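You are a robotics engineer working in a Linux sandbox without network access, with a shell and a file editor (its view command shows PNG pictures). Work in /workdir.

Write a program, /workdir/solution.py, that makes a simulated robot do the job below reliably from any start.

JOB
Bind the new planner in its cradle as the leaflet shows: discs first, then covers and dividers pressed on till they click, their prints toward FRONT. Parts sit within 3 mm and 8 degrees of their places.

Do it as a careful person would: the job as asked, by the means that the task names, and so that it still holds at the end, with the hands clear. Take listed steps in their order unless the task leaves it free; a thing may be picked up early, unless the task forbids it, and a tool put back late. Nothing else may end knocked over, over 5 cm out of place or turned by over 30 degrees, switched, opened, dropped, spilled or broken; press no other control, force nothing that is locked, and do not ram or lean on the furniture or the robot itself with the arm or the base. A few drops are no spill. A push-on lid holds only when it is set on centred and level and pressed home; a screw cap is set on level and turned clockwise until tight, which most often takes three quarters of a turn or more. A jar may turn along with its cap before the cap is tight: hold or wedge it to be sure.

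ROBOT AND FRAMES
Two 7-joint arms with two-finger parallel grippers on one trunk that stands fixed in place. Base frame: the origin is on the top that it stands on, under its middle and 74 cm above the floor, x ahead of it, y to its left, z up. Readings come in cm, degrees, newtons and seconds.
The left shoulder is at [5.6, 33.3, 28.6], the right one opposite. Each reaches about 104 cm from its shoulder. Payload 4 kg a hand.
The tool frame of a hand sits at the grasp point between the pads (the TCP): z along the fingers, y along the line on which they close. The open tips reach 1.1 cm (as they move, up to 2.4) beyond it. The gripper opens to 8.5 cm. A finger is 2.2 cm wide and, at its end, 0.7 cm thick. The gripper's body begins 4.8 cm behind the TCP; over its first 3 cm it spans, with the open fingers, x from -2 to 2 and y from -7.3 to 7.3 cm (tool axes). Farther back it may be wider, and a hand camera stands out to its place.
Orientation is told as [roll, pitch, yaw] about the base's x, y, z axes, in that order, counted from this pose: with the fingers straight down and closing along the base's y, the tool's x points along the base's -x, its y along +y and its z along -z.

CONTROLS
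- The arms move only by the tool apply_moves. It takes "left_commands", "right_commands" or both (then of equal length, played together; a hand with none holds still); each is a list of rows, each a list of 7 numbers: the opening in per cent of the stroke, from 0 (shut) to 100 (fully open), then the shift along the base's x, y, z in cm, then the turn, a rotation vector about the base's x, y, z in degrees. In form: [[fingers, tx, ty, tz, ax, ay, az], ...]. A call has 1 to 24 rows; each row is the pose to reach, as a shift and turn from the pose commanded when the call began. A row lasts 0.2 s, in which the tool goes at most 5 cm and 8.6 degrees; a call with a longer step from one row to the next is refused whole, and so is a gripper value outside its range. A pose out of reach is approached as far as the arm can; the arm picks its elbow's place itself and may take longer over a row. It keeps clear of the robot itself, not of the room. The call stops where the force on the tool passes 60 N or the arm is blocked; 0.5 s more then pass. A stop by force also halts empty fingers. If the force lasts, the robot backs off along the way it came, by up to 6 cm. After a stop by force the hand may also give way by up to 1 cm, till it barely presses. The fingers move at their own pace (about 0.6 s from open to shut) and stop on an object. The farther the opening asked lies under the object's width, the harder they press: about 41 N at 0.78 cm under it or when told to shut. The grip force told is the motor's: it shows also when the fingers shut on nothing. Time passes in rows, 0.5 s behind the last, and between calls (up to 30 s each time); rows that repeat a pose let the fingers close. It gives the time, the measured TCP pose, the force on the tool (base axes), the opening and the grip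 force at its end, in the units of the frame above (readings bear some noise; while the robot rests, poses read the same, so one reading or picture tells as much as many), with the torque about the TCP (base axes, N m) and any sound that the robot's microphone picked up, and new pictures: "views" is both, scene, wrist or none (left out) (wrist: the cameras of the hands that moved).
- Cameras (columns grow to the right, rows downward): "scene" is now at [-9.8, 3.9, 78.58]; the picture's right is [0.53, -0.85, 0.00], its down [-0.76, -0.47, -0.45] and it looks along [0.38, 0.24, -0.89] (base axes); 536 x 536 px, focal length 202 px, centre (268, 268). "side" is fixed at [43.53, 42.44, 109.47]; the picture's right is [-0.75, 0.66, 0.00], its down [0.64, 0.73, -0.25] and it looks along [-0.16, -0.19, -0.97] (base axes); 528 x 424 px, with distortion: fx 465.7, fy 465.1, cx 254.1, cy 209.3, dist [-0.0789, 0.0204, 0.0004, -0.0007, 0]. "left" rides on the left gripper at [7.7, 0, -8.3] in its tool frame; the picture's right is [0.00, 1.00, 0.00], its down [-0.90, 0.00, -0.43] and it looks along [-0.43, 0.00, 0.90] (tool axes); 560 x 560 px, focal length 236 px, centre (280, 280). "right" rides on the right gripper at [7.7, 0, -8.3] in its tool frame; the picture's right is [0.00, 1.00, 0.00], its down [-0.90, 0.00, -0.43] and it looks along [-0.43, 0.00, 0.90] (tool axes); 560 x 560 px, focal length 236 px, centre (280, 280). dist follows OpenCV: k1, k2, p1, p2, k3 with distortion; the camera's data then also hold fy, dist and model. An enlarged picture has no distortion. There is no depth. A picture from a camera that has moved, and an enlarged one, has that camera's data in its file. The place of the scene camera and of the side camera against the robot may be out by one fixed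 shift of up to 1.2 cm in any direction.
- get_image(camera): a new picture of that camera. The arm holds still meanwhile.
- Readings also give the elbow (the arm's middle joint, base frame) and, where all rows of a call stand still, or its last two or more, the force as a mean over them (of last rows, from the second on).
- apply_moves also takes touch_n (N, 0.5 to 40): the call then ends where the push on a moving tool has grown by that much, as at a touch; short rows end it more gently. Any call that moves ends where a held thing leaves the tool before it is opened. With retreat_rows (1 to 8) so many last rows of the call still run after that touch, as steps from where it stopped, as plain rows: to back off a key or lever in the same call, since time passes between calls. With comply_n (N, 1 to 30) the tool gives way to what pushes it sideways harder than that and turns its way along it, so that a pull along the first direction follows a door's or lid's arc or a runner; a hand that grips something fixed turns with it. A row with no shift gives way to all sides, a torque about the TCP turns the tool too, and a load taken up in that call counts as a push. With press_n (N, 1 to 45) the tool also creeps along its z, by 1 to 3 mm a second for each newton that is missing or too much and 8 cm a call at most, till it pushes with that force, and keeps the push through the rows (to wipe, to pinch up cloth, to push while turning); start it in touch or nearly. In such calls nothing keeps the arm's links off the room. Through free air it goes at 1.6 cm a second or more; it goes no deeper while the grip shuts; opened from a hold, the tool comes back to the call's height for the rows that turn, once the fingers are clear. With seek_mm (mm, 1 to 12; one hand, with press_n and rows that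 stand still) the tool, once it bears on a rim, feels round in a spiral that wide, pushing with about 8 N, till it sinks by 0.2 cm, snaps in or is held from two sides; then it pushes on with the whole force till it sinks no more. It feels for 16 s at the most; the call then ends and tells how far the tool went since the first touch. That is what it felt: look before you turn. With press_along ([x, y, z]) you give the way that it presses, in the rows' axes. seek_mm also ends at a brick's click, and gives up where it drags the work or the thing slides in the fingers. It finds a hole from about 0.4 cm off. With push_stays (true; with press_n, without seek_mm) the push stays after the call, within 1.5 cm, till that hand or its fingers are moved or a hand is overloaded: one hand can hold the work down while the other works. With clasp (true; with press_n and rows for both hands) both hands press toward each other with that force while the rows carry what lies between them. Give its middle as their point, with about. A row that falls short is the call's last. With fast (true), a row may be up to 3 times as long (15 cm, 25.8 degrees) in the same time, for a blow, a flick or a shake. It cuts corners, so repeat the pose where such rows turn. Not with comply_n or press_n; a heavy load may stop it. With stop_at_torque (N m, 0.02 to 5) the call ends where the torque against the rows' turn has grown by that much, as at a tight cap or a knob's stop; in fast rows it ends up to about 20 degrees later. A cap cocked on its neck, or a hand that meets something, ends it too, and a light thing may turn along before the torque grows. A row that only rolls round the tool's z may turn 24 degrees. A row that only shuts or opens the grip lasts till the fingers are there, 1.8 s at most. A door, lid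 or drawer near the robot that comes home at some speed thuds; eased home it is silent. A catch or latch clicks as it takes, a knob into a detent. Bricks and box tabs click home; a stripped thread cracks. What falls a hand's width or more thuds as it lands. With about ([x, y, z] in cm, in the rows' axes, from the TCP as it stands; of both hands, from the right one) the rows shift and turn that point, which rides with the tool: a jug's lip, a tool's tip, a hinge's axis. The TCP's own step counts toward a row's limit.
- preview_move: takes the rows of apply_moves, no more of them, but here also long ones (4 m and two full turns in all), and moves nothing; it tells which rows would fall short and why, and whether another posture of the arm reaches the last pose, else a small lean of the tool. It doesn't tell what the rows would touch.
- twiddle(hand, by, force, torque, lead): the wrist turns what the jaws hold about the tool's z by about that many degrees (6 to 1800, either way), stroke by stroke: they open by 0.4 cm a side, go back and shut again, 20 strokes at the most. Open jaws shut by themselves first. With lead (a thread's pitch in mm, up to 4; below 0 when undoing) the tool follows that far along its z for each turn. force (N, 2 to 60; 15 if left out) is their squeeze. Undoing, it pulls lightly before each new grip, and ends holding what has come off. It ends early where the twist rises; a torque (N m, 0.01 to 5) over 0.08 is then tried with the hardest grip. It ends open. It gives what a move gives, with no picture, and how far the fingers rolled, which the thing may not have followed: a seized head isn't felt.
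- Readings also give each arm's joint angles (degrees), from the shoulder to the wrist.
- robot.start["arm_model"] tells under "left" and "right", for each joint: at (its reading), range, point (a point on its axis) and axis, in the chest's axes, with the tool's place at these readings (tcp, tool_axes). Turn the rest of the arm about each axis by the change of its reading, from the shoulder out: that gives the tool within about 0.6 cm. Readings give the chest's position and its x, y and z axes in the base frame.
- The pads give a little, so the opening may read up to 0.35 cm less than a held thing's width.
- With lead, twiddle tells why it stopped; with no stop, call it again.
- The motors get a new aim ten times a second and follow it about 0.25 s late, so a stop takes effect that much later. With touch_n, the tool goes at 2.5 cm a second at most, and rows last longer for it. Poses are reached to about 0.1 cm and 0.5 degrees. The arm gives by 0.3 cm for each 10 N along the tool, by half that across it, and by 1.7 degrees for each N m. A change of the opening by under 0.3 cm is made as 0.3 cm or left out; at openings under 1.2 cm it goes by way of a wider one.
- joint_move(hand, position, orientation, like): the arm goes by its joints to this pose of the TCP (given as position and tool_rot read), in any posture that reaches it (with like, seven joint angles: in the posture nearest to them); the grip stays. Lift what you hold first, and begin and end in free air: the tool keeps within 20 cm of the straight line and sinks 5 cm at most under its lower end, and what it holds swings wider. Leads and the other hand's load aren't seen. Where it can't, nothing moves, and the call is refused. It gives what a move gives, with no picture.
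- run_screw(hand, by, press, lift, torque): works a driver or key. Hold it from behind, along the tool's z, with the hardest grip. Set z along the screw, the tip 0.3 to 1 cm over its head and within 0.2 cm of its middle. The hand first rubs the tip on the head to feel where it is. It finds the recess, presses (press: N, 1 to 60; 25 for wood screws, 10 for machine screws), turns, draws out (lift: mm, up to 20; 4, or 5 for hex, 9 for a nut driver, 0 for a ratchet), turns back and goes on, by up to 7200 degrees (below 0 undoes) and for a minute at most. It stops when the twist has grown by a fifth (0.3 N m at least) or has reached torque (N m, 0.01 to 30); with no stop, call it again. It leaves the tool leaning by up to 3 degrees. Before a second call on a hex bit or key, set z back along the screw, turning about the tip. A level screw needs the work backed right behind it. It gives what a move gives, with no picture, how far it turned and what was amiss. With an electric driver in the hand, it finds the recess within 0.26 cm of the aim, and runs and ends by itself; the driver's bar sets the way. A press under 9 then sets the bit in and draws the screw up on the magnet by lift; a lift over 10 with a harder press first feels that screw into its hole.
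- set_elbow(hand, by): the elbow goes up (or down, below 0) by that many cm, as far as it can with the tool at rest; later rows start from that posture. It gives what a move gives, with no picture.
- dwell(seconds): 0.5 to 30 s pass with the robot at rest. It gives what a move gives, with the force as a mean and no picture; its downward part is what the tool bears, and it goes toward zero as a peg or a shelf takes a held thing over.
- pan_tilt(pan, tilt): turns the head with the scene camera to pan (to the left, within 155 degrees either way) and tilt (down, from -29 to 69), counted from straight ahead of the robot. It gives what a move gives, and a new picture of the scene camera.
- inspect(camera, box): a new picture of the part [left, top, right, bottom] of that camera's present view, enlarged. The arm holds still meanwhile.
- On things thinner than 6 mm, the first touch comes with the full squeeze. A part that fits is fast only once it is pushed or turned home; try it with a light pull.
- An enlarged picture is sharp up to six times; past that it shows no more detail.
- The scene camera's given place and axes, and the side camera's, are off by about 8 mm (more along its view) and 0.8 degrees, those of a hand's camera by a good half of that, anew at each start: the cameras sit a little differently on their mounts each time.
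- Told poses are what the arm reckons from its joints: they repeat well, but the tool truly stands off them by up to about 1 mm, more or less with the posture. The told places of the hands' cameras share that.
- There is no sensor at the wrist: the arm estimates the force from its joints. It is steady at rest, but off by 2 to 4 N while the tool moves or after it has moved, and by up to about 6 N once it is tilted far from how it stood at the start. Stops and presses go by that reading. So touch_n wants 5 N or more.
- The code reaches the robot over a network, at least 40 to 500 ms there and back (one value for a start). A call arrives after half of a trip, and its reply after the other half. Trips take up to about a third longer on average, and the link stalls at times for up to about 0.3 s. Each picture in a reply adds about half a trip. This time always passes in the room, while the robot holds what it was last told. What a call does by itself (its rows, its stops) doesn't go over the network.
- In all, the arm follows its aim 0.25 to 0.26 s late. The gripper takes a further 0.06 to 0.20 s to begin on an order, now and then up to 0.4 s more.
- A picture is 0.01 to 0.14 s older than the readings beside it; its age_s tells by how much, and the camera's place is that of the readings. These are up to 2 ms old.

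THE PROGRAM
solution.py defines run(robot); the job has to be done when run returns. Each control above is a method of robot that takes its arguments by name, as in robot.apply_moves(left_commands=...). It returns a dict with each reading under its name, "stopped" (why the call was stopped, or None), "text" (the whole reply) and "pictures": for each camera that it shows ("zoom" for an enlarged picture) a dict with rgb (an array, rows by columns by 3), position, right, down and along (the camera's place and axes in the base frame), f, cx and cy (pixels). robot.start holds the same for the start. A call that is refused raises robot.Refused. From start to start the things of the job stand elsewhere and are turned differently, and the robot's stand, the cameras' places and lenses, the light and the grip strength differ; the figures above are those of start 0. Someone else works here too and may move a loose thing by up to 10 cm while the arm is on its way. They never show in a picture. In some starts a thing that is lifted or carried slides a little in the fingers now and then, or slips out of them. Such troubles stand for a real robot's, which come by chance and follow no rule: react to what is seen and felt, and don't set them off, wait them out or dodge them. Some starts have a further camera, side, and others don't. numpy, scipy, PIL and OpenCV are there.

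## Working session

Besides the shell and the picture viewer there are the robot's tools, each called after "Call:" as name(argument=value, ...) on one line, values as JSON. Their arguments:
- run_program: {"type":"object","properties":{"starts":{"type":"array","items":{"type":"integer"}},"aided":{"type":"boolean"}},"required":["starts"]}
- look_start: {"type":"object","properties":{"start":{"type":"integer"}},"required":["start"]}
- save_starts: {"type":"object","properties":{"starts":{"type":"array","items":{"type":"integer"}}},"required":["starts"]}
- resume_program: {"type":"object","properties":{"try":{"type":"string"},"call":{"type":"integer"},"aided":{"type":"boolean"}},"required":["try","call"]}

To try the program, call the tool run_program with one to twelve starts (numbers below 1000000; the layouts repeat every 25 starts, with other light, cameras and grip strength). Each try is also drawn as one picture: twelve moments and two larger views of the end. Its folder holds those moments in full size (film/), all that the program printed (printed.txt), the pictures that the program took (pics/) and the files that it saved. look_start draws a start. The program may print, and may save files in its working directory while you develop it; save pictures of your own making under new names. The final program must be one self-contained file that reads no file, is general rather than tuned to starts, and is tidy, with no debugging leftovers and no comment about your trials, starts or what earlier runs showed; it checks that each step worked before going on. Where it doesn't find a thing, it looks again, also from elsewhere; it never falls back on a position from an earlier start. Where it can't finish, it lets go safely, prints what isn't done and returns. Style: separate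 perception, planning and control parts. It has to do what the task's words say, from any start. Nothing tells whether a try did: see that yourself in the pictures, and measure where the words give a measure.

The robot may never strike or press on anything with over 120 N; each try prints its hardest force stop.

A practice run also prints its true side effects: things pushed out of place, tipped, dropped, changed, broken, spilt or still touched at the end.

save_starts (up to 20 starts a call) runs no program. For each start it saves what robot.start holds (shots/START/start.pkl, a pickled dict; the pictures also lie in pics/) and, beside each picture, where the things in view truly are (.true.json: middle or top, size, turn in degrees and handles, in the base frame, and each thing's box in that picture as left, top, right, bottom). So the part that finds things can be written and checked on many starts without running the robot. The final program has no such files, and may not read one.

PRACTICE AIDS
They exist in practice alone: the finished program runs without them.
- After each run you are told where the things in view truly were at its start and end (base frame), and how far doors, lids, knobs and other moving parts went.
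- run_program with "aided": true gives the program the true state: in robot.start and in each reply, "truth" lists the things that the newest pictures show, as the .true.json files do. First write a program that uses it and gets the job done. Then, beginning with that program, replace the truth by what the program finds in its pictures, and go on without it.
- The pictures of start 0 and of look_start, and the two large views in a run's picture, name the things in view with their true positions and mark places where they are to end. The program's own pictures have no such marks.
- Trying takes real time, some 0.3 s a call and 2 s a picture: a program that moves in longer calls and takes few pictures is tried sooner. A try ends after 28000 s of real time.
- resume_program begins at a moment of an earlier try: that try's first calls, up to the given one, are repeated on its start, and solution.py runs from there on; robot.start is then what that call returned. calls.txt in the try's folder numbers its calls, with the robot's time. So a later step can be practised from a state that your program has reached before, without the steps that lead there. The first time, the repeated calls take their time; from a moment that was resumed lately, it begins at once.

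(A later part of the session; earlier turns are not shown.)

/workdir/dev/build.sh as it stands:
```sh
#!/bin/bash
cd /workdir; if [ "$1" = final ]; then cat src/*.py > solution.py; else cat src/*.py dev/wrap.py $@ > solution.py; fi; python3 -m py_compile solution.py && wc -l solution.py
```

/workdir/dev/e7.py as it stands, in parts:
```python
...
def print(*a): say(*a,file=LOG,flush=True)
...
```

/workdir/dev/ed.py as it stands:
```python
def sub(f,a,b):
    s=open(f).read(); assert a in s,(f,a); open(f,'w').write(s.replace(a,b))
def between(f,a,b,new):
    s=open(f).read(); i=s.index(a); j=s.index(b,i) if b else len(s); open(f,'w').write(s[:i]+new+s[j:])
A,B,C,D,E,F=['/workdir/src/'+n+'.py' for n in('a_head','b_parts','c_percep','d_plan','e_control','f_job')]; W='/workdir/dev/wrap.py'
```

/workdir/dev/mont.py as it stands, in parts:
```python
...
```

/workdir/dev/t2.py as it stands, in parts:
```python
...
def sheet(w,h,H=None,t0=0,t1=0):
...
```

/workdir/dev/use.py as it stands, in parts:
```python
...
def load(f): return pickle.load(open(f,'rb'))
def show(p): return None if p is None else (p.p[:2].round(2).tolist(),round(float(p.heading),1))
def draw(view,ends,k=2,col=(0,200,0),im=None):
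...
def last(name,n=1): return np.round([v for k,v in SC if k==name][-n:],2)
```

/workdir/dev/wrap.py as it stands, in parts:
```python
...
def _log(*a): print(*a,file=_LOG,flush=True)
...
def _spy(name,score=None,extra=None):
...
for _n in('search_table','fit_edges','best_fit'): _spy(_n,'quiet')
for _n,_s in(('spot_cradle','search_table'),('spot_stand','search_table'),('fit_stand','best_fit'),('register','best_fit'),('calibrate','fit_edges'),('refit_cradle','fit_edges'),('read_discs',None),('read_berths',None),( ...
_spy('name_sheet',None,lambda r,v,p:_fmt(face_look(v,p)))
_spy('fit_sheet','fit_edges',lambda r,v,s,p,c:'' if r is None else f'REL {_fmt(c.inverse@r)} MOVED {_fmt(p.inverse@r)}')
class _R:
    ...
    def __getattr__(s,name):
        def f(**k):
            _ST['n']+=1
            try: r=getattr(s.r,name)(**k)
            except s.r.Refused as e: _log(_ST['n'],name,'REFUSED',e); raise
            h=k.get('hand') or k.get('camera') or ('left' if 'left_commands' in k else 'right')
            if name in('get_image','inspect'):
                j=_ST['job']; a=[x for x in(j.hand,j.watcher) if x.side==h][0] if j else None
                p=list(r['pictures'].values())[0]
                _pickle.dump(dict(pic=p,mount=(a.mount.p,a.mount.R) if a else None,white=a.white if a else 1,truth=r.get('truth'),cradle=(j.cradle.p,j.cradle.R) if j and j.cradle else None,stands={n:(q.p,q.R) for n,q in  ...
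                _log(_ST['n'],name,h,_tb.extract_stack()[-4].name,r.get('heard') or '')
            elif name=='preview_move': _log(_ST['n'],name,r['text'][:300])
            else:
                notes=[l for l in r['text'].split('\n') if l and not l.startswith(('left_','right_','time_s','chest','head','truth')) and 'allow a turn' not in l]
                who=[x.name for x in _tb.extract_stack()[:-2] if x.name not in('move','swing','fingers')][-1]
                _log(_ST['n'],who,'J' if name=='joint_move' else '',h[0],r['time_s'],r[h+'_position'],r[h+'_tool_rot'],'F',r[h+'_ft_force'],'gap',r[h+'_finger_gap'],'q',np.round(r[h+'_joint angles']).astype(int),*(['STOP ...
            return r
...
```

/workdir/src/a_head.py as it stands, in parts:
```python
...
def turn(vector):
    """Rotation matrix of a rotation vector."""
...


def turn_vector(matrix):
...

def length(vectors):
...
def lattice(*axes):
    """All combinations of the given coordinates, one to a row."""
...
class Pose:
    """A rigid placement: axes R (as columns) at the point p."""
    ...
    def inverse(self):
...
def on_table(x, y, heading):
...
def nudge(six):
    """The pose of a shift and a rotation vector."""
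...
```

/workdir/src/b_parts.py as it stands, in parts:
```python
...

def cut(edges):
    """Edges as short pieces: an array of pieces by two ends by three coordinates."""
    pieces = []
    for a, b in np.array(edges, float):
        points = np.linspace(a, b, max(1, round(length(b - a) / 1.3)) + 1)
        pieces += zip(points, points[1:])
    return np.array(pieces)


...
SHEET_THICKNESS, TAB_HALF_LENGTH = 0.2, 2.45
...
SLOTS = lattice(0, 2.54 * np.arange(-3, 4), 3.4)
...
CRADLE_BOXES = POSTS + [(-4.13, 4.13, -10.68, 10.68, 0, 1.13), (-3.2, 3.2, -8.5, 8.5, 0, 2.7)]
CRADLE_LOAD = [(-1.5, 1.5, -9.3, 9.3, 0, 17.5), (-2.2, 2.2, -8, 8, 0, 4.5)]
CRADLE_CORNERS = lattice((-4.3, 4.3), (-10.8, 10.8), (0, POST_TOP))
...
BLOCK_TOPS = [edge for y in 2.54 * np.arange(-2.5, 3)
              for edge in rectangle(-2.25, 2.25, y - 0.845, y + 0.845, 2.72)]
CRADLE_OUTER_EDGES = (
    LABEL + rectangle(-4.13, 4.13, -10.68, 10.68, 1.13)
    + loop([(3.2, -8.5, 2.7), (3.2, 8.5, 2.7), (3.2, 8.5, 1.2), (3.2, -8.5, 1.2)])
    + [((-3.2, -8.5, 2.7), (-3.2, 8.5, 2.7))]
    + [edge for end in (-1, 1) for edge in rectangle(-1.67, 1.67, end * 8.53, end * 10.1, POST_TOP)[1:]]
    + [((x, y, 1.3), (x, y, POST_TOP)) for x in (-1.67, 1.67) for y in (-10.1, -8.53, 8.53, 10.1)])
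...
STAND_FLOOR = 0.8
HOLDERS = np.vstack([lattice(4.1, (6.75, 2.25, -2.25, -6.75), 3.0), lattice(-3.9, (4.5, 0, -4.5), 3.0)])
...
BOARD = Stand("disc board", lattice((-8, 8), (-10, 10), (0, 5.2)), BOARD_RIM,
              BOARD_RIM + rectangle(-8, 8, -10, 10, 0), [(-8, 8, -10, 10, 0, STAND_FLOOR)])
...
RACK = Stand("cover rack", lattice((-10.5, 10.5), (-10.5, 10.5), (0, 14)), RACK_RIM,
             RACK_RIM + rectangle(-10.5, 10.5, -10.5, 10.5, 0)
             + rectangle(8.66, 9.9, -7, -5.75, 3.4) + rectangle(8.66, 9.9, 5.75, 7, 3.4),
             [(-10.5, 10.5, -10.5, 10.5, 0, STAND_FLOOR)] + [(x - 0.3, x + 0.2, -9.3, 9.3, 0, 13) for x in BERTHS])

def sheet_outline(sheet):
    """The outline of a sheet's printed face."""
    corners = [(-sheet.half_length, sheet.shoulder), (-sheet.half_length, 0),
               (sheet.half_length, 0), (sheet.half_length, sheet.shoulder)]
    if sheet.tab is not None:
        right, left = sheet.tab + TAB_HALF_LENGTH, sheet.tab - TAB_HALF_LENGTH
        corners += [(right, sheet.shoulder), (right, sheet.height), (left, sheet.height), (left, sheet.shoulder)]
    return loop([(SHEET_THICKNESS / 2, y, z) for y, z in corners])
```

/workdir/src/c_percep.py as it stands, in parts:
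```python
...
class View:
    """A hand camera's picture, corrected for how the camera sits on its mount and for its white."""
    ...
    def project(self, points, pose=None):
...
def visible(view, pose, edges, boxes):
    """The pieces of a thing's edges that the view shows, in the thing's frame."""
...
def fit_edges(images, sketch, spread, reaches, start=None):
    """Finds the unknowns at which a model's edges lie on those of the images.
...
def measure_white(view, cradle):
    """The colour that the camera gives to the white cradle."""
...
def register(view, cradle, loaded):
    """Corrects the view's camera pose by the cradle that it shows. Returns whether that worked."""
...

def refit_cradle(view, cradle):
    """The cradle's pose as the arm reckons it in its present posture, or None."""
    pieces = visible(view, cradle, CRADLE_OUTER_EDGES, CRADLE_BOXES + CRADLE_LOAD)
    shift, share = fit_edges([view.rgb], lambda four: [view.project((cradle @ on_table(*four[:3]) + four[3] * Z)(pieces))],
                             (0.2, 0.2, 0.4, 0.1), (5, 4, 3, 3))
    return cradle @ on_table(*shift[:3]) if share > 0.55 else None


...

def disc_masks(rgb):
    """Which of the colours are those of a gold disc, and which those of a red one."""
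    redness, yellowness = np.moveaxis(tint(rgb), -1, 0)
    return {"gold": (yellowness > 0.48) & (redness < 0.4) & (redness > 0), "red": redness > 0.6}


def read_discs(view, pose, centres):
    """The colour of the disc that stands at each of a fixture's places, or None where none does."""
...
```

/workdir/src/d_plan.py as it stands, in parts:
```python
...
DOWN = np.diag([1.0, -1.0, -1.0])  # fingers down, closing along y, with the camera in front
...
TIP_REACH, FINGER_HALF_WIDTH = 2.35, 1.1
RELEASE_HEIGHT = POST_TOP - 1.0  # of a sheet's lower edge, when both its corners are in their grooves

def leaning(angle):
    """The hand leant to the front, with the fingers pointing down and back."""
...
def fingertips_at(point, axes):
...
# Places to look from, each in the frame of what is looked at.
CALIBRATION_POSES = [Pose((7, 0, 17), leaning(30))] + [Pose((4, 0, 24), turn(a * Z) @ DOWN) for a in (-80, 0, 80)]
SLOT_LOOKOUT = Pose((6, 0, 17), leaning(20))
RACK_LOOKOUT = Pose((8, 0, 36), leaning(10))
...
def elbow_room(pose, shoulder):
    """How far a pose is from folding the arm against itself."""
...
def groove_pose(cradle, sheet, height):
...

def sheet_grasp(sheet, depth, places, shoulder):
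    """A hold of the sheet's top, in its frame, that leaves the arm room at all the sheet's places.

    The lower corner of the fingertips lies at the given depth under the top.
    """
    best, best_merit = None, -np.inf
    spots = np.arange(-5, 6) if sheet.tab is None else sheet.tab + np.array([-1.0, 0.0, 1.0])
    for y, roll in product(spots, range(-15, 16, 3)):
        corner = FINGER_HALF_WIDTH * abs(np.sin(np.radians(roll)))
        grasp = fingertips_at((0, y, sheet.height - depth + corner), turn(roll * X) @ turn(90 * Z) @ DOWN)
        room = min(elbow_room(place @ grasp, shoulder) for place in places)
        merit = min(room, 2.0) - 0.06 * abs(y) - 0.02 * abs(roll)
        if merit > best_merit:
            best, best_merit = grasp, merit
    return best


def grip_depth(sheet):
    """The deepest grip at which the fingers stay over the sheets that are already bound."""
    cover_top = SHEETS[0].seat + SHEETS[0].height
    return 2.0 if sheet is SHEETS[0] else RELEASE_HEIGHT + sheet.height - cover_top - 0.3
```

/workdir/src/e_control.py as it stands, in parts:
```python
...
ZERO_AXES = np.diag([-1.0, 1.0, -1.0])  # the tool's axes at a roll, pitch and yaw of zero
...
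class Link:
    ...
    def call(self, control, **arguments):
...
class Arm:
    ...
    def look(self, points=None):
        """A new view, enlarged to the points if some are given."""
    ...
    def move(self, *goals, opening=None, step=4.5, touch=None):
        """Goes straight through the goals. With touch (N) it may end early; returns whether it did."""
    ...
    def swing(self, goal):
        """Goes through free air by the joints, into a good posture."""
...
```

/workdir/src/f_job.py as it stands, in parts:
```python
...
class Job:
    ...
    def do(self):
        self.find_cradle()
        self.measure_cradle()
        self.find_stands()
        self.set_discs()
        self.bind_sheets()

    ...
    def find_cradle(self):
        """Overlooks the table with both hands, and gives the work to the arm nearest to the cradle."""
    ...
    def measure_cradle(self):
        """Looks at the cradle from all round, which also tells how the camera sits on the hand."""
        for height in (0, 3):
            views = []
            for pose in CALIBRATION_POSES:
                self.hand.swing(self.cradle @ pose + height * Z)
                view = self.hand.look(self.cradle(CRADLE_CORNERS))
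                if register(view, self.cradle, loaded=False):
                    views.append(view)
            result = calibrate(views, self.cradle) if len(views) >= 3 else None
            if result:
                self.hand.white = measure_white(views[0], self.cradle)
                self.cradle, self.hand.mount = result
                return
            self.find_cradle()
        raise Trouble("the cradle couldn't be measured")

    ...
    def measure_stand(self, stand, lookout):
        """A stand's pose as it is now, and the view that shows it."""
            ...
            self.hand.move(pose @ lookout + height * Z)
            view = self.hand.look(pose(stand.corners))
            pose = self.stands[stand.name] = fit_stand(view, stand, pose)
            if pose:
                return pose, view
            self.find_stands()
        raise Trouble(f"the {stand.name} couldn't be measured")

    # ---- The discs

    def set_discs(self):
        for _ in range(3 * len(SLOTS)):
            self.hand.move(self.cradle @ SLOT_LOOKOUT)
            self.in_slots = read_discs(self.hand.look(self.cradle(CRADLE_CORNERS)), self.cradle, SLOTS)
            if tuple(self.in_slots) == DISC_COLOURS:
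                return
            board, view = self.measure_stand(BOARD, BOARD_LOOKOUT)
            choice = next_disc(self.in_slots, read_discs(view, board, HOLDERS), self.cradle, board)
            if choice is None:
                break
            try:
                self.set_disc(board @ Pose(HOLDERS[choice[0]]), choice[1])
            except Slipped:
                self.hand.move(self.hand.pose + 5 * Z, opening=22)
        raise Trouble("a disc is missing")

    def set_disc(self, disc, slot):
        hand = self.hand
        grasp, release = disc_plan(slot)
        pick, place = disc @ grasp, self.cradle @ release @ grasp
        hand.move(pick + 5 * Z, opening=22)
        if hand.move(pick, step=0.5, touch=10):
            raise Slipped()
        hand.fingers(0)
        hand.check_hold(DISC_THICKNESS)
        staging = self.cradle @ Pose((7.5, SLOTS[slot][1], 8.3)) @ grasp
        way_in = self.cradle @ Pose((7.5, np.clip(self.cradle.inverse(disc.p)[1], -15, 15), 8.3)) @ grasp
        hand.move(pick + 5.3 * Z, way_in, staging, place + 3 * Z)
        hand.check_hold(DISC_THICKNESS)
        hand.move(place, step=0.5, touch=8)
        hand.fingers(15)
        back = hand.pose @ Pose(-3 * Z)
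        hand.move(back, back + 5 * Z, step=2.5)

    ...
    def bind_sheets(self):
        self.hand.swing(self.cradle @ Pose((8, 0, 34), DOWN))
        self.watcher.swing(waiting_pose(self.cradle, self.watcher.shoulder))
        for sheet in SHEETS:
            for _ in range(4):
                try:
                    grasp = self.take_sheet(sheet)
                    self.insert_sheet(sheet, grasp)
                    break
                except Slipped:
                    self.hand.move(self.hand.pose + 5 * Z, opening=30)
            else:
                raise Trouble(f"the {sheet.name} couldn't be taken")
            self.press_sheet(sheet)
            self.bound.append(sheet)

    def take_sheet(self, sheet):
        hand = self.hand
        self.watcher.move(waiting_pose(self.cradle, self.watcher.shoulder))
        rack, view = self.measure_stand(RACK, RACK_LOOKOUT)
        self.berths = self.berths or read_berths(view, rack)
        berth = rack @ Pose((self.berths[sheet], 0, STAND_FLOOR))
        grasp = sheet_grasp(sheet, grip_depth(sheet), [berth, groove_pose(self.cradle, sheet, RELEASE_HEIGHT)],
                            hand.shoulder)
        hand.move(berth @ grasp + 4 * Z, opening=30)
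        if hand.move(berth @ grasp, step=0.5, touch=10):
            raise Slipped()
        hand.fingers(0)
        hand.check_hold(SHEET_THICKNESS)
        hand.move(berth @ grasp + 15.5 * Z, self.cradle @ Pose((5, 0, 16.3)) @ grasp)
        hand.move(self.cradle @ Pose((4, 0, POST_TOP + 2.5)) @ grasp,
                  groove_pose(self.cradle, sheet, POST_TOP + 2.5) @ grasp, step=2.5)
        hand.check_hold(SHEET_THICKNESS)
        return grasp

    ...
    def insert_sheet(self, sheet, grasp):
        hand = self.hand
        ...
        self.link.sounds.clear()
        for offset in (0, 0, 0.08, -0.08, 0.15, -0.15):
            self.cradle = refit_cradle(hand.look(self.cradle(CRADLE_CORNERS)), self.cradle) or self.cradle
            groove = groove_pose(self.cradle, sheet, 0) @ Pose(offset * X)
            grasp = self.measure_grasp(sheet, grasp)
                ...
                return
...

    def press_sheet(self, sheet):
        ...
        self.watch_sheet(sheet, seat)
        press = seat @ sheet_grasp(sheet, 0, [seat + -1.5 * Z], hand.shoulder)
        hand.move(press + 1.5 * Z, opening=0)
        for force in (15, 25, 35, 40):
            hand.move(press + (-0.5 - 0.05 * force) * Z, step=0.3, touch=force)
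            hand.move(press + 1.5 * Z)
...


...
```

View /workdir/runs/012_start1/film.png

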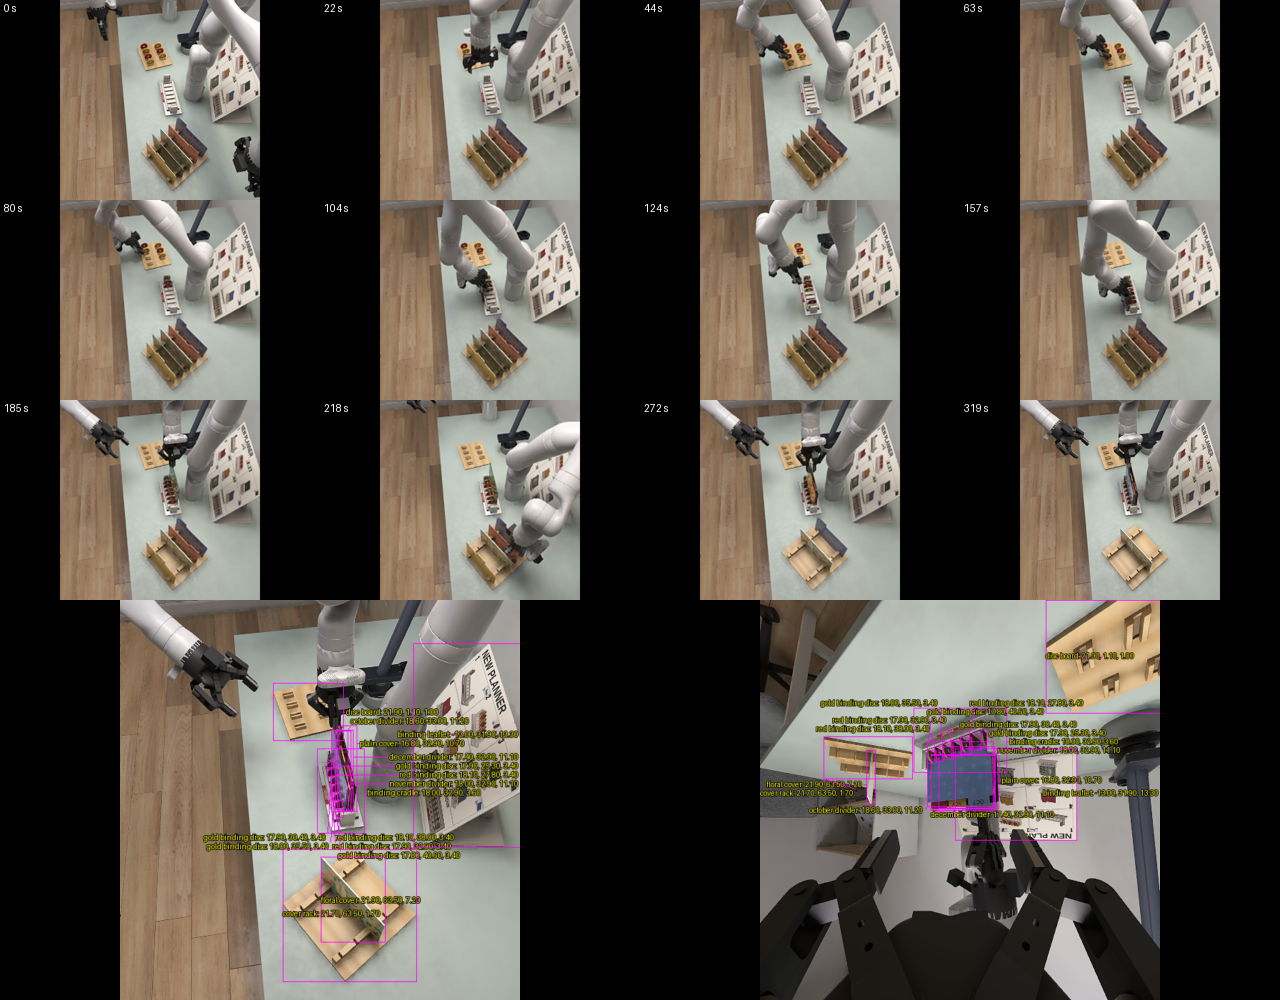

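```bash
cd /workdir && python3 - <<'EOF'
exec(open('dev/ed.py').read())
sub(B,'''def sheet_outline''','''def pad_outlines(half_gap, reach):
    """The pieces of the open fingers' outlines that their camera sees, in the tool's frame."""
    pieces = []
    for y, outward in ((half_gap, 0.75), (-half_gap, -0.75)):
        corners = [(-1.1, y, -2.4), (-1.1, y, reach), (1.1, y, reach), (1.1, y + outward, reach)]
        pieces.append(cut(list(zip(corners, corners[1:])), 0.2))
    return np.vstack(pieces)


def sheet_outline''')
sub(B,'def cut(edges):','def cut(edges, size=1.3):'); sub(B,'length(b - a) / 1.3','length(b - a) / size')
between(C,'def refit_cradle','def disc_masks','''def refit(view, pose, edges, boxes):
    """A fixture's pose as the arm reckons it in its present posture, or None if it isn't there now."""
    pieces = visible(view, pose, edges, boxes)
    shift, share = fit_edges([view.rgb], lambda six: [view.project((pose @ nudge(six))(pieces))],
                             (0.3, 0.3, 0.1, 0.1, 0.1, 0.6), (8, 6, 4, 3, 3))
    return pose @ on_table(*shift[[0, 1, 5]]) if share > 0.5 else None


def calibrate(views, cradle, finger_view, tool):
    """The cradle's exact pose and the camera's mount, or None.

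    The views, registered to the cradle, differ by a roll of the hand and so tell the tool's axis.
    The view of the open fingers, at the given tool pose, tells the rest.
    """
    seen = [visible(view, cradle, CRADLE_OUTER_EDGES + BLOCK_TOPS, CRADLE_BOXES) for view in views]

    def sketch(unknowns):
        pose, mount, (gap, reach) = cradle @ nudge(unknowns[:6]), nudge(unknowns[6:12]), unknowns[12:]
        return ([view.project(pose(pieces), view.told @ mount) for view, pieces in zip(views, seen)]
                + [finger_view.project(tool(pad_outlines(4.27 + gap, 1.05 + reach)), finger_view.told @ mount)])

    spread = np.array([2, 2, 0.1, 0.2, 0.2, 4, 0.5, 0.5, 0.8, 0.6, 0.6, 0.6, 0.05, 0.05])
    registered = np.concatenate([view.project(cradle(pieces)) for view, pieces in zip(views, seen)])
    start = least_squares(lambda unknowns: np.append(0.1 * (np.concatenate(sketch(unknowns)[:-1]) - registered),
                                                     unknowns / spread), 0 * spread).x
    unknowns, share = fit_edges([view.rgb for view in views + [finger_view]], sketch, spread, (10, 8, 5, 3, 3), start)
    return (cradle @ on_table(*unknowns[[0, 1, 5]]), nudge(unknowns[6:12])) if share > 0.6 else None


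''')
sub(D,'CALIBRATION_POSES = [Pose((7, 0, 17), leaning(30))] + [Pose((4, 0, 24), turn(a * Z) @ DOWN) for a in (-80, 0, 80)]','CALIBRATION_POSES = [Pose((4, 0, 21), turn(angle * Z) @ DOWN) for angle in (90, -90, 0)]')
sub(D,'SLOT_LOOKOUT = Pose((6, 0, 17), leaning(20))','SLOT_LOOKOUT = Pose((6, 0, 13), leaning(30))')
between(D,'def sheet_grasp','def grip_depth','''def over_sheet(y, z, roll):
    """A tool pose in a sheet's frame, rolled in its plane, with the lower corner of the fingertips at z."""
    drop = FINGER_HALF_WIDTH * abs(np.sin(np.radians(roll)))
    return fingertips_at((0, y, z + drop), turn(roll * X) @ turn(90 * Z) @ DOWN)


def roomiest(poses, places, shoulder):
    """Of tool poses in a sheet's frame, the most central and upright that leaves the arm room at its places."""
    def merit(pose):
        room = min(elbow_room(place @ pose, shoulder) for place in places)
        return min(room, 2.0) - 0.06 * abs(pose(TIP_REACH * Z)[1]) - 1.2 * abs(pose.R[1, 2])
    return max(poses, key=merit)


def sheet_grasp(sheet, places, shoulder):
    spots = np.arange(-5, 6) if sheet.tab is None else sheet.tab + np.array([-1, 0, 1])
    return roomiest([over_sheet(y, sheet.height - grip_depth(sheet), roll) for y, roll in product(spots, ROLLS)],
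                    places, shoulder)


def sheet_press(sheet, spot, seat, shoulder):
    """The tool pose at which the corner of the shut fingertips lies on a bound sheet's top at the spot."""
    poses = [over_sheet(spot + FINGER_HALF_WIDTH * np.sign(roll), sheet.height, roll) for roll in ROLLS if roll]
    return seat @ roomiest(poses, [seat + -1.5 * Z], shoulder)


def press_spots(sheet):
    """Where to press a sheet: as near its middle as the top can be reached, then to either side."""
    if sheet.tab:
        inner = np.sign(sheet.tab) * (abs(sheet.tab) - TAB_HALF_LENGTH + 0.8)
        return [inner] * 5
    return [0, 0, 3.5, -1, 0] if sheet.tab is None else [0, 0, 1.2, -1.2, 0]


''')
sub(D,'RELEASE_HEIGHT = POST','ROLLS = range(-15, 16, 3)\nRELEASE_HEIGHT = POST')
between(F,'            result = calibrate(views','            self.find_cradle()\n        raise','''            fingers = self.hand.look(self.hand.pose(lattice((-1.5, 1.5), (-5.2, 5.2), (-2, 1.5))))
            result = len(views) == len(CALIBRATION_POSES) and calibrate(views, self.cradle, fingers, self.hand.pose)
            if result:
                self.hand.white = measure_white(views[-1], self.cradle)
                self.cradle, self.hand.mount = result
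                return
''')
sub(F,'''    # ---- The discs
''','''    def check_cradle(self):
        """Measures the cradle anew from where the hand is; returns the view."""
        view = self.hand.look(self.cradle(CRADLE_CORNERS))
        self.cradle = refit(view, self.cradle, CRADLE_OUTER_EDGES, CRADLE_BOXES + CRADLE_LOAD) or self.cradle
        return view

    def check_stand(self, stand):
        """Measures a stand anew from right above it."""
        pose = self.stands[stand.name]
        return refit(self.hand.look(), pose, stand.edges, stand.boxes) or pose

    # ---- The discs
''')
sub(F,'read_discs(self.hand.look(self.cradle(CRADLE_CORNERS)), self.cradle, SLOTS)','read_discs(self.check_cradle(), self.cradle, SLOTS)')
sub(F,'self.set_disc(board @ Pose(HOLDERS[choice[0]]), choice[1])','self.set_disc(board, *choice)')
sub(F,'''    def set_disc(self, disc, slot):''','''    def set_disc(self, board, holder, slot):''')
sub(F,'''        pick, place = disc @ grasp, self.cradle @ release @ grasp
        hand.move(pick + 5 * Z, opening=22)
''','''        hand.move(board @ Pose(HOLDERS[holder]) @ grasp + 4 * Z, opening=22)
        disc = self.check_stand(BOARD) @ Pose(HOLDERS[holder])
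        pick, place = disc @ grasp, self.cradle @ release @ grasp
''')
sub(F,'''        rack, view = self.measure_stand(RACK, RACK_LOOKOUT)''','''        hand.swing(self.stands[RACK.name] @ RACK_LOOKOUT)
        rack, view = self.measure_stand(RACK, RACK_LOOKOUT)''')
sub(F,'''sheet_grasp(sheet, grip_depth(sheet), [berth, groove_pose(self.cradle, sheet, RELEASE_HEIGHT)],
                            hand.shoulder)
        hand.move(berth @ grasp + 4 * Z, opening=30)
''','''sheet_grasp(sheet, [berth, groove_pose(self.cradle, sheet, RELEASE_HEIGHT)], hand.shoulder)
        hand.move(berth @ grasp + 4 * Z, opening=30)
        berth = self.check_stand(RACK) @ Pose((self.berths[sheet], 0, STAND_FLOOR))
''')
sub(F,'''            self.cradle = refit_cradle(hand.look(self.cradle(CRADLE_CORNERS)), self.cradle) or self.cradle
''','''            self.check_cradle()
''')
sub(F,'''        press = seat @ sheet_grasp(sheet, 0, [seat + -1.5 * Z], hand.shoulder)
        hand.move(press + 1.5 * Z, opening=0)
        for force in (15, 25, 35, 40):
''','''        for spot, force in zip(press_spots(sheet), (20, 30, 40, 40, 40)):
            press = sheet_press(sheet, spot, seat, hand.shoulder)
            hand.move(press + 1.5 * Z, opening=0)
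''')
sub(F,"        self.hand.swing(self.cradle @ Pose((8, 0, 34), DOWN))\n","        self.hand.move(self.cradle @ Pose((8, 0, 34), DOWN))\n")
sub(W,"('refit_cradle','fit_edges'),","")
sub(W,"_spy('name_sheet'","_spy('refit','fit_edges',lambda r,v,p,e,b:('C' if e is CRADLE_OUTER_EDGES else 'B' if e is BOARD.edges else 'R',_SC['fit_edges'][0]))\n_spy('name_sheet'")
sub(W,"['STOP',r['stopped']]","['STOP',r['stopped'][11:60]]"); sub(W,"*[x[:110] for x in notes])","*[x[:110] for x in notes if not x.startswith('stopped')])")
EOF
dev/build.sh
```

```text
985 solution.py
```

Call:
run_program(starts=[1], aided=true)

```text
start 1: the program ran to its end; ended at 196 s after 131 calls; force stops 0; side effects: none; picture: runs/013_start1/film.png
truly, at the start (base frame, cm): binding cradle middle [18.0, 33.0, 3.6], turned 90.0 degrees; gold binding disc middle [24.9, 9.2, 3.0], turned -171.0 degrees; red binding disc middle [26.9, -4.2, 3.0], turned -171.0 degrees; gold binding disc middle [17.3, 5.7, 3.0], turned -171.0 degrees; red binding disc middle [18.0, 1.3, 3.0], turned -171.0 degrees; gold binding disc middle [26.2, 0.3, 3.0], turned -171.0 degrees; red binding disc middle [25.6, 4.7, 3.0], turned -171.0 degrees; gold binding disc middle [18.7, -3.1, 3.0], turned -171.0 degrees; plain cover middle [25.5, 65.7, 7.2], turned 121.0 degrees; december divider middle [18.2, 61.4, 7.4], turned 121.0 degrees; november divider middle [28.8, 67.6, 7.3], turned 121.0 degrees; october divider middle [14.3, 59.1, 7.4], turned 121.0 degrees; floral cover middle [21.9, 63.5, 7.2], turned 121.0 degrees; disc board middle [21.9, 1.9, 1.0], turned 99.0 degrees; cover rack middle [21.7, 63.4, 1.7], turned 121.0 degrees
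truly, at the end (base frame, cm): binding cradle middle [18.0, 33.0, 3.6], turned 90.0 degrees; gold binding disc middle [18.1, 25.4, 3.4], turned 0.0 degrees; red binding disc middle [18.0, 38.1, 3.4], turned 180.0 degrees; gold binding disc middle [18.2, 30.4, 3.4], turned 180.0 degrees; red binding disc middle [17.8, 32.9, 3.4], turned -180.0 degrees; gold binding disc middle [17.9, 40.6, 3.4], turned -1.0 degrees; red binding disc middle [18.1, 27.9, 3.4], turned 180.0 degrees; gold binding disc middle [18.1, 35.5, 3.4], turned -180.0 degrees; plain cover middle [16.8, 33.0, 10.8], turned 90.0 degrees; december divider middle [18.3, 61.4, 7.4], turned 121.0 degrees; november divider middle [28.8, 67.6, 7.3], turned 121.0 degrees; october divider middle [14.3, 59.1, 7.4], turned 121.0 degrees; floral cover middle [21.9, 63.5, 7.2], turned 121.0 degrees; binding leaflet middle [-13.0, 31.9, 13.3], turned 80.0 degrees; disc board middle [21.8, 1.8, 1.0], turned 99.0 degrees; cover rack middle [21.7, 63.5, 1.7], turned 121.0 degrees
Not done: the left arm didn't get to [16.8 33.3 17.7] (out of reach)
```

```bash
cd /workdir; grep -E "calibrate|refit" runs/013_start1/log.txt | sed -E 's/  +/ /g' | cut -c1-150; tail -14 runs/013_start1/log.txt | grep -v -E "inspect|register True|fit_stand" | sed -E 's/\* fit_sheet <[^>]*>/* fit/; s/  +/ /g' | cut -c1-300
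```

```text
 * calibrate (<[18.12 32.86 0. ] [0. 0. 0.4]> <[-0.44 0.47 -0.08] [0.28 0.44 0.19]>) 0.9 
 * refit <[18.13 32.94 0. ] [0. 0. 0.49]> 0.89 ('C', array([ 0.01, 0.08, 0.06, -0. , 0.01, 0.09]))
 * refit <[21.95 1.73 0. ] [0. 0. 9.12]> 0.91 ('B', array([-0.06, 0.04, 0.06, -0.01, -0. , 0.04]))
 * refit <[18.14 32.92 0. ] [0. 0. 0.49]> 0.88 ('C', array([ 0. , -0.02, 0.08, 0. , 0. , 0. ]))
 * refit <[21.93 1.71 0. ] [0. 0. 9.19]> 0.94 ('B', array([-0.06, 0.07, 0.03, -0. , -0. , 0.11]))
 * refit <[18.11 32.91 0. ] [0. 0. 0.5]> 0.89 ('C', array([-0.03, -0.01, 0.05, -0. , 0.01, 0.01]))
 * refit <[21.9 1.65 0. ] [0. 0. 8.85]> 0.97 ('B', array([-0.1 , 0.08, 0.03, -0. , -0.01, -0. ]))
 * refit <[18.15 32.9 0. ] [0. 0. 0.5]> 0.92 ('C', array([ 0.04, -0.01, 0.05, -0. , 0. , -0.01]))
 * refit <[22. 1.76 0. ] [0. 0. 8.88]> 0.92 ('B', array([ 0.02, 0.16, 0.04, -0. , -0. , 0.01]))
 * refit <[18.12 32.92 0. ] [0. 0. 0.5]> 0.9 ('C', array([-0.03, 0.02, 0.06, -0. , 0.01, 0.01]))
 * refit <[21.8 1.69 0. ] [0. 0. 8.93]> 0.98 ('B', array([-0.2 , 0.1 , -0.01, -0. , -0.01, 0.04]))
 * refit <[18.13 32.9 0. ] [0. 0. 0.49]> 0.91 ('C', array([ 0.02, -0.02, 0.06, -0. , 0.01, -0.01]))
 * refit <[21.91 1.77 0. ] [0. 0. 9.08]> 0.98 ('B', array([-0.05, 0.19, 0.05, 0. , -0.01, 0.09]))
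 * refit <[18.14 32.89 0. ] [0. 0. 0.47]> 0.91 ('C', array([ 0.01, -0.01, 0.07, -0.01, 0.01, -0.02]))
 * refit <[21.83 1.8 0. ] [0. 0. 9.05]> 0.99 ('B', array([-0.12, 0.21, 0.01, -0.01, -0. , 0.05]))
 * refit <[18.11 32.88 0. ] [0. 0. 0.47]> 0.89 ('C', array([-0.02, -0.01, 0.07, -0.01, 0.01, 0. ]))
 * refit None 0.0 ('R', array([0., 0., 0., 0., 0., 0.]))
 * refit <[18.05 32.78 0. ] [0. 0. 0.25]> 0.83 ('C', array([-0.07, -0.1 , -0.02, -0. , -0.01, -0.22]))
 * fit 0.94 REL <[-1.32 0.01 6.18] [-0.12 0.2 -0.1 ]> MOVED <[ 0. 0.03 -0.02] [-0.12 0. -0. ]>
 * name_sheet plain cover ([-0.35 0.19] 0.03)
124 insert_sheet l 188.8 [16.86, 27.4, 19.52] [-0.3, 12.0, -89.9] F [-1.0, 1.6, -0.5] gap 1.67 q [ -2 -14 -38 140 2 58 -126]
125 press_sheet l 189.6 [16.85, 27.39, 21.53] [-0.2, 11.9, -89.9] F [-1.1, -0.5, 1.0] gap 1.67 q [ -1 -17 -35 137 1 64 -122]
 * fit 0.96 REL <[-1.27 0.05 4.36] [-0.22 0. 0. ]> MOVED <[0. 0.05 0.03] [-0.22 0. 0. ]>
 * name_sheet plain cover ([-0.34 0.18] 0.03)
127 press_sheet l 192.3 [16.79, 31.49, 21.32] [0.1, 14.2, -89.3] F [-0.5, -0.5, -1.5] gap 0.0 q [ 38 -16 -1 140 12 66 -136] left hand out of reach, approached as far as the arm can: row 2 (row 2: the arm would meet the robot's body; s
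128 press_sheet l 194.0 [16.81, 32.09, 20.21] [0.2, 14.7, -89.8] F [0.1, 0.3, -1.1] gap 0.0 q [ 32 -15 -5 142 12 62 -133] left hand out of reach, approached as far as the arm can: row 6 (row 6: the arm would meet the robot's body; s
129 press_sheet l 194.8 [16.83, 32.18, 20.22] [0.2, 14.7, -89.8] F [-0.4, -0.3, -0.7] gap 0.0 q [ 32 -16 -5 142 12 62 -133] left hand out of reach, approached as far as the arm can: row 1 (row 1: the arm would meet the robot's body; s
130 press_sheet l 195.5 [16.83, 32.18, 20.23] [0.2, 14.7, -89.8] F [-0.5, -0.3, -0.6] gap 0.0 q [ 32 -16 -5 142 12 62 -133] left hand out of reach, approached as far as the arm can: row 1 (row 1: the arm would meet the robot's body; s
131 press_sheet l 196.5 [16.83, 32.18, 20.23] [0.2, 14.7, -89.8] F [-0.6, -0.3, -0.8] gap 0.0 q [ 32 -16 -5 142 12 62 -133] left hand out of reach, approached as far as the arm can: row 2 (row 2: the arm would meet the robot's body; s
END ['gold', 'red', 'gold', 'red', 'gold', 'red', 'gold'] [] 196.5
```

```bash
cd /workdir && cat >> dev/use.py <<'EOF'
import re
def rec(run,n,raw=False):
    d=load(f'runs/{run}/v{n:03d}.pkl'); v=View(d['pic']) if raw or not d['mount'] else View(d['pic'],Pose(*d['mount']),d['white'])
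    v.cradle=Pose(*d['cradle']) if d['cradle'] else None; v.stands={k:Pose(*p) for k,p in d['stands'].items()}; v.truth=d['truth']; return v
def shots(run):
    tool={}; out=[]
    for l in open(f'runs/{run}/log.txt'):
        m=re.match(r'(\d+) \w+ J? ([lr]) [\d.]+ (\[.*?\]) (\[.*?\])',l)
        if m: tool[m[2]]=Pose(eval(m[3]),Rotation.from_euler('xyz',eval(m[4]),degrees=True).as_matrix()@ZERO_AXES)
        m=re.match(r'(\d+) (inspect|get_image) (\w+) (\w+)',l)
        if m: out.append((int(m[1]),m[3][0],m[4],tool.get(m[3][0])))
    return out
EOF
cat > dev/t6.py <<'EOF'
exec(open('/workdir/dev/use.py').read())
run='013_start1'; S=shots(run)
cs=np.array([np.r_[c.p,turn_vector(c.R)] for n,h,w,t in S if t and h=='l' for c in [t.inverse@rec(run,n).told]]); print(cs.mean(0),cs.std(0).round(3)*10)
K=[s for s in S if s[2]=='measure_cradle']; V=[rec(run,s[0]) for s in K]; C0=V[0].cradle
for v in V[:3]: register(v,C0,False)
C,m=calibrate(V[:3],C0,V[3],K[3][3]); print(show(C),m.p,turn_vector(m.R),last('edge_share',4))
f=V[3]; f.rgb=255*(f.rgb/255)**.6
im=draw(f,f.project(K[3][3](pad_outlines(4.27,1.05)),f.told@m),k=3)
cv2.imwrite('dev/m.png',im[450:1200])
EOF
python3 dev/t6.py
```

```text
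[  7.72   0.06  -8.34 -20.06 -19.94  88.25] [0.39 0.36 0.19 0.7  0.51 0.34]
([18.12, 32.86], 0.4) [-0.44  0.47 -0.08] [0.28 0.44 0.19] [0.93 0.94 0.95 0.78]
```

View /workdir/dev/m.png

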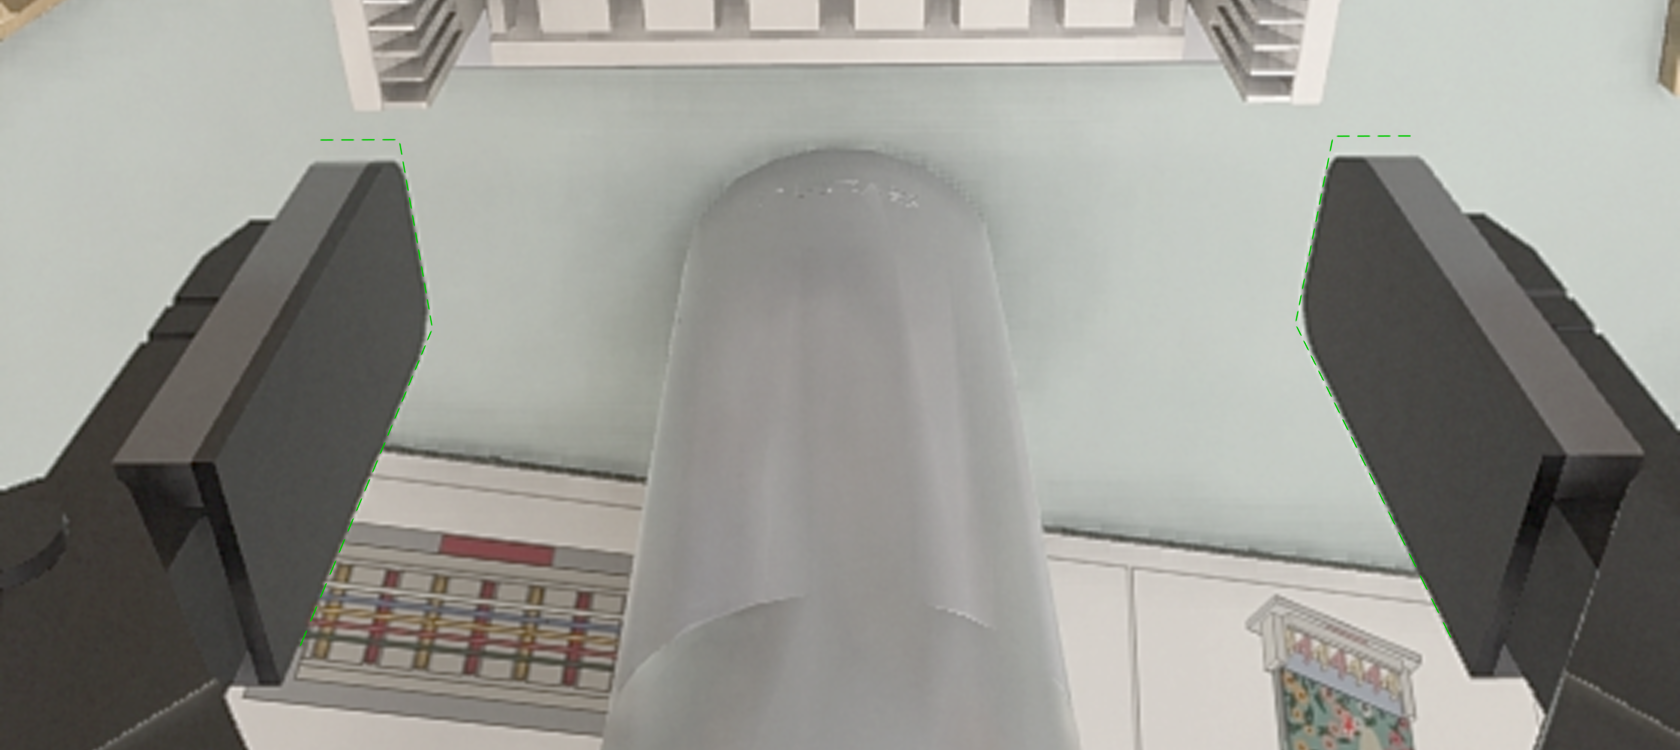

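```bash
cd /workdir && python3 - <<'EOF'
exec(open('dev/ed.py').read())
sub(W,"dict(pic=p,","dict(pic=p,tool=(r.get(h+'_position'),r.get(h+'_tool_rot')),")
EOF
cat > dev/x1.py <<'EOF'
def _do(s):
    s.find_cradle(); s.measure_cradle(); h=s.hand
    if s.cradle.p[1]<30: return
    g=over_sheet(-1,11.5,15); C=s.cradle; corner=g.inverse(lattice(0,(-9,9),0))
    h.move(C@Pose((0,0,9.7))@g)
    def rep(tag,goal):
        p1=h.pose; r=s.link.call('get_image',camera=h.side); p2=h.pose; cam=View(r['pictures'][h.side]).told
        _log('##',tag,'err',(p1(corner)-goal(corner))[:,0],'later',(p2(corner)-goal(corner))[:,0],'cam',((cam@h.camera.inverse)(corner)-goal(corner))[:,0],(p2.inverse@cam).p,h.side+'_position' in r)
    for i in range(3):
        for z,t in((7.6,None),(7.6,None),(7.6,None),(7.3,6),(7.0,6),(6.2,6),(9,None)):
            goal=C@Pose((0,0,z))@g; h.move(goal,step=.3 if t else 1.5,touch=t); rep(z,goal)
Job.do=_do
EOF
dev/build.sh dev/x1.py
```

```text
997 solution.py
```

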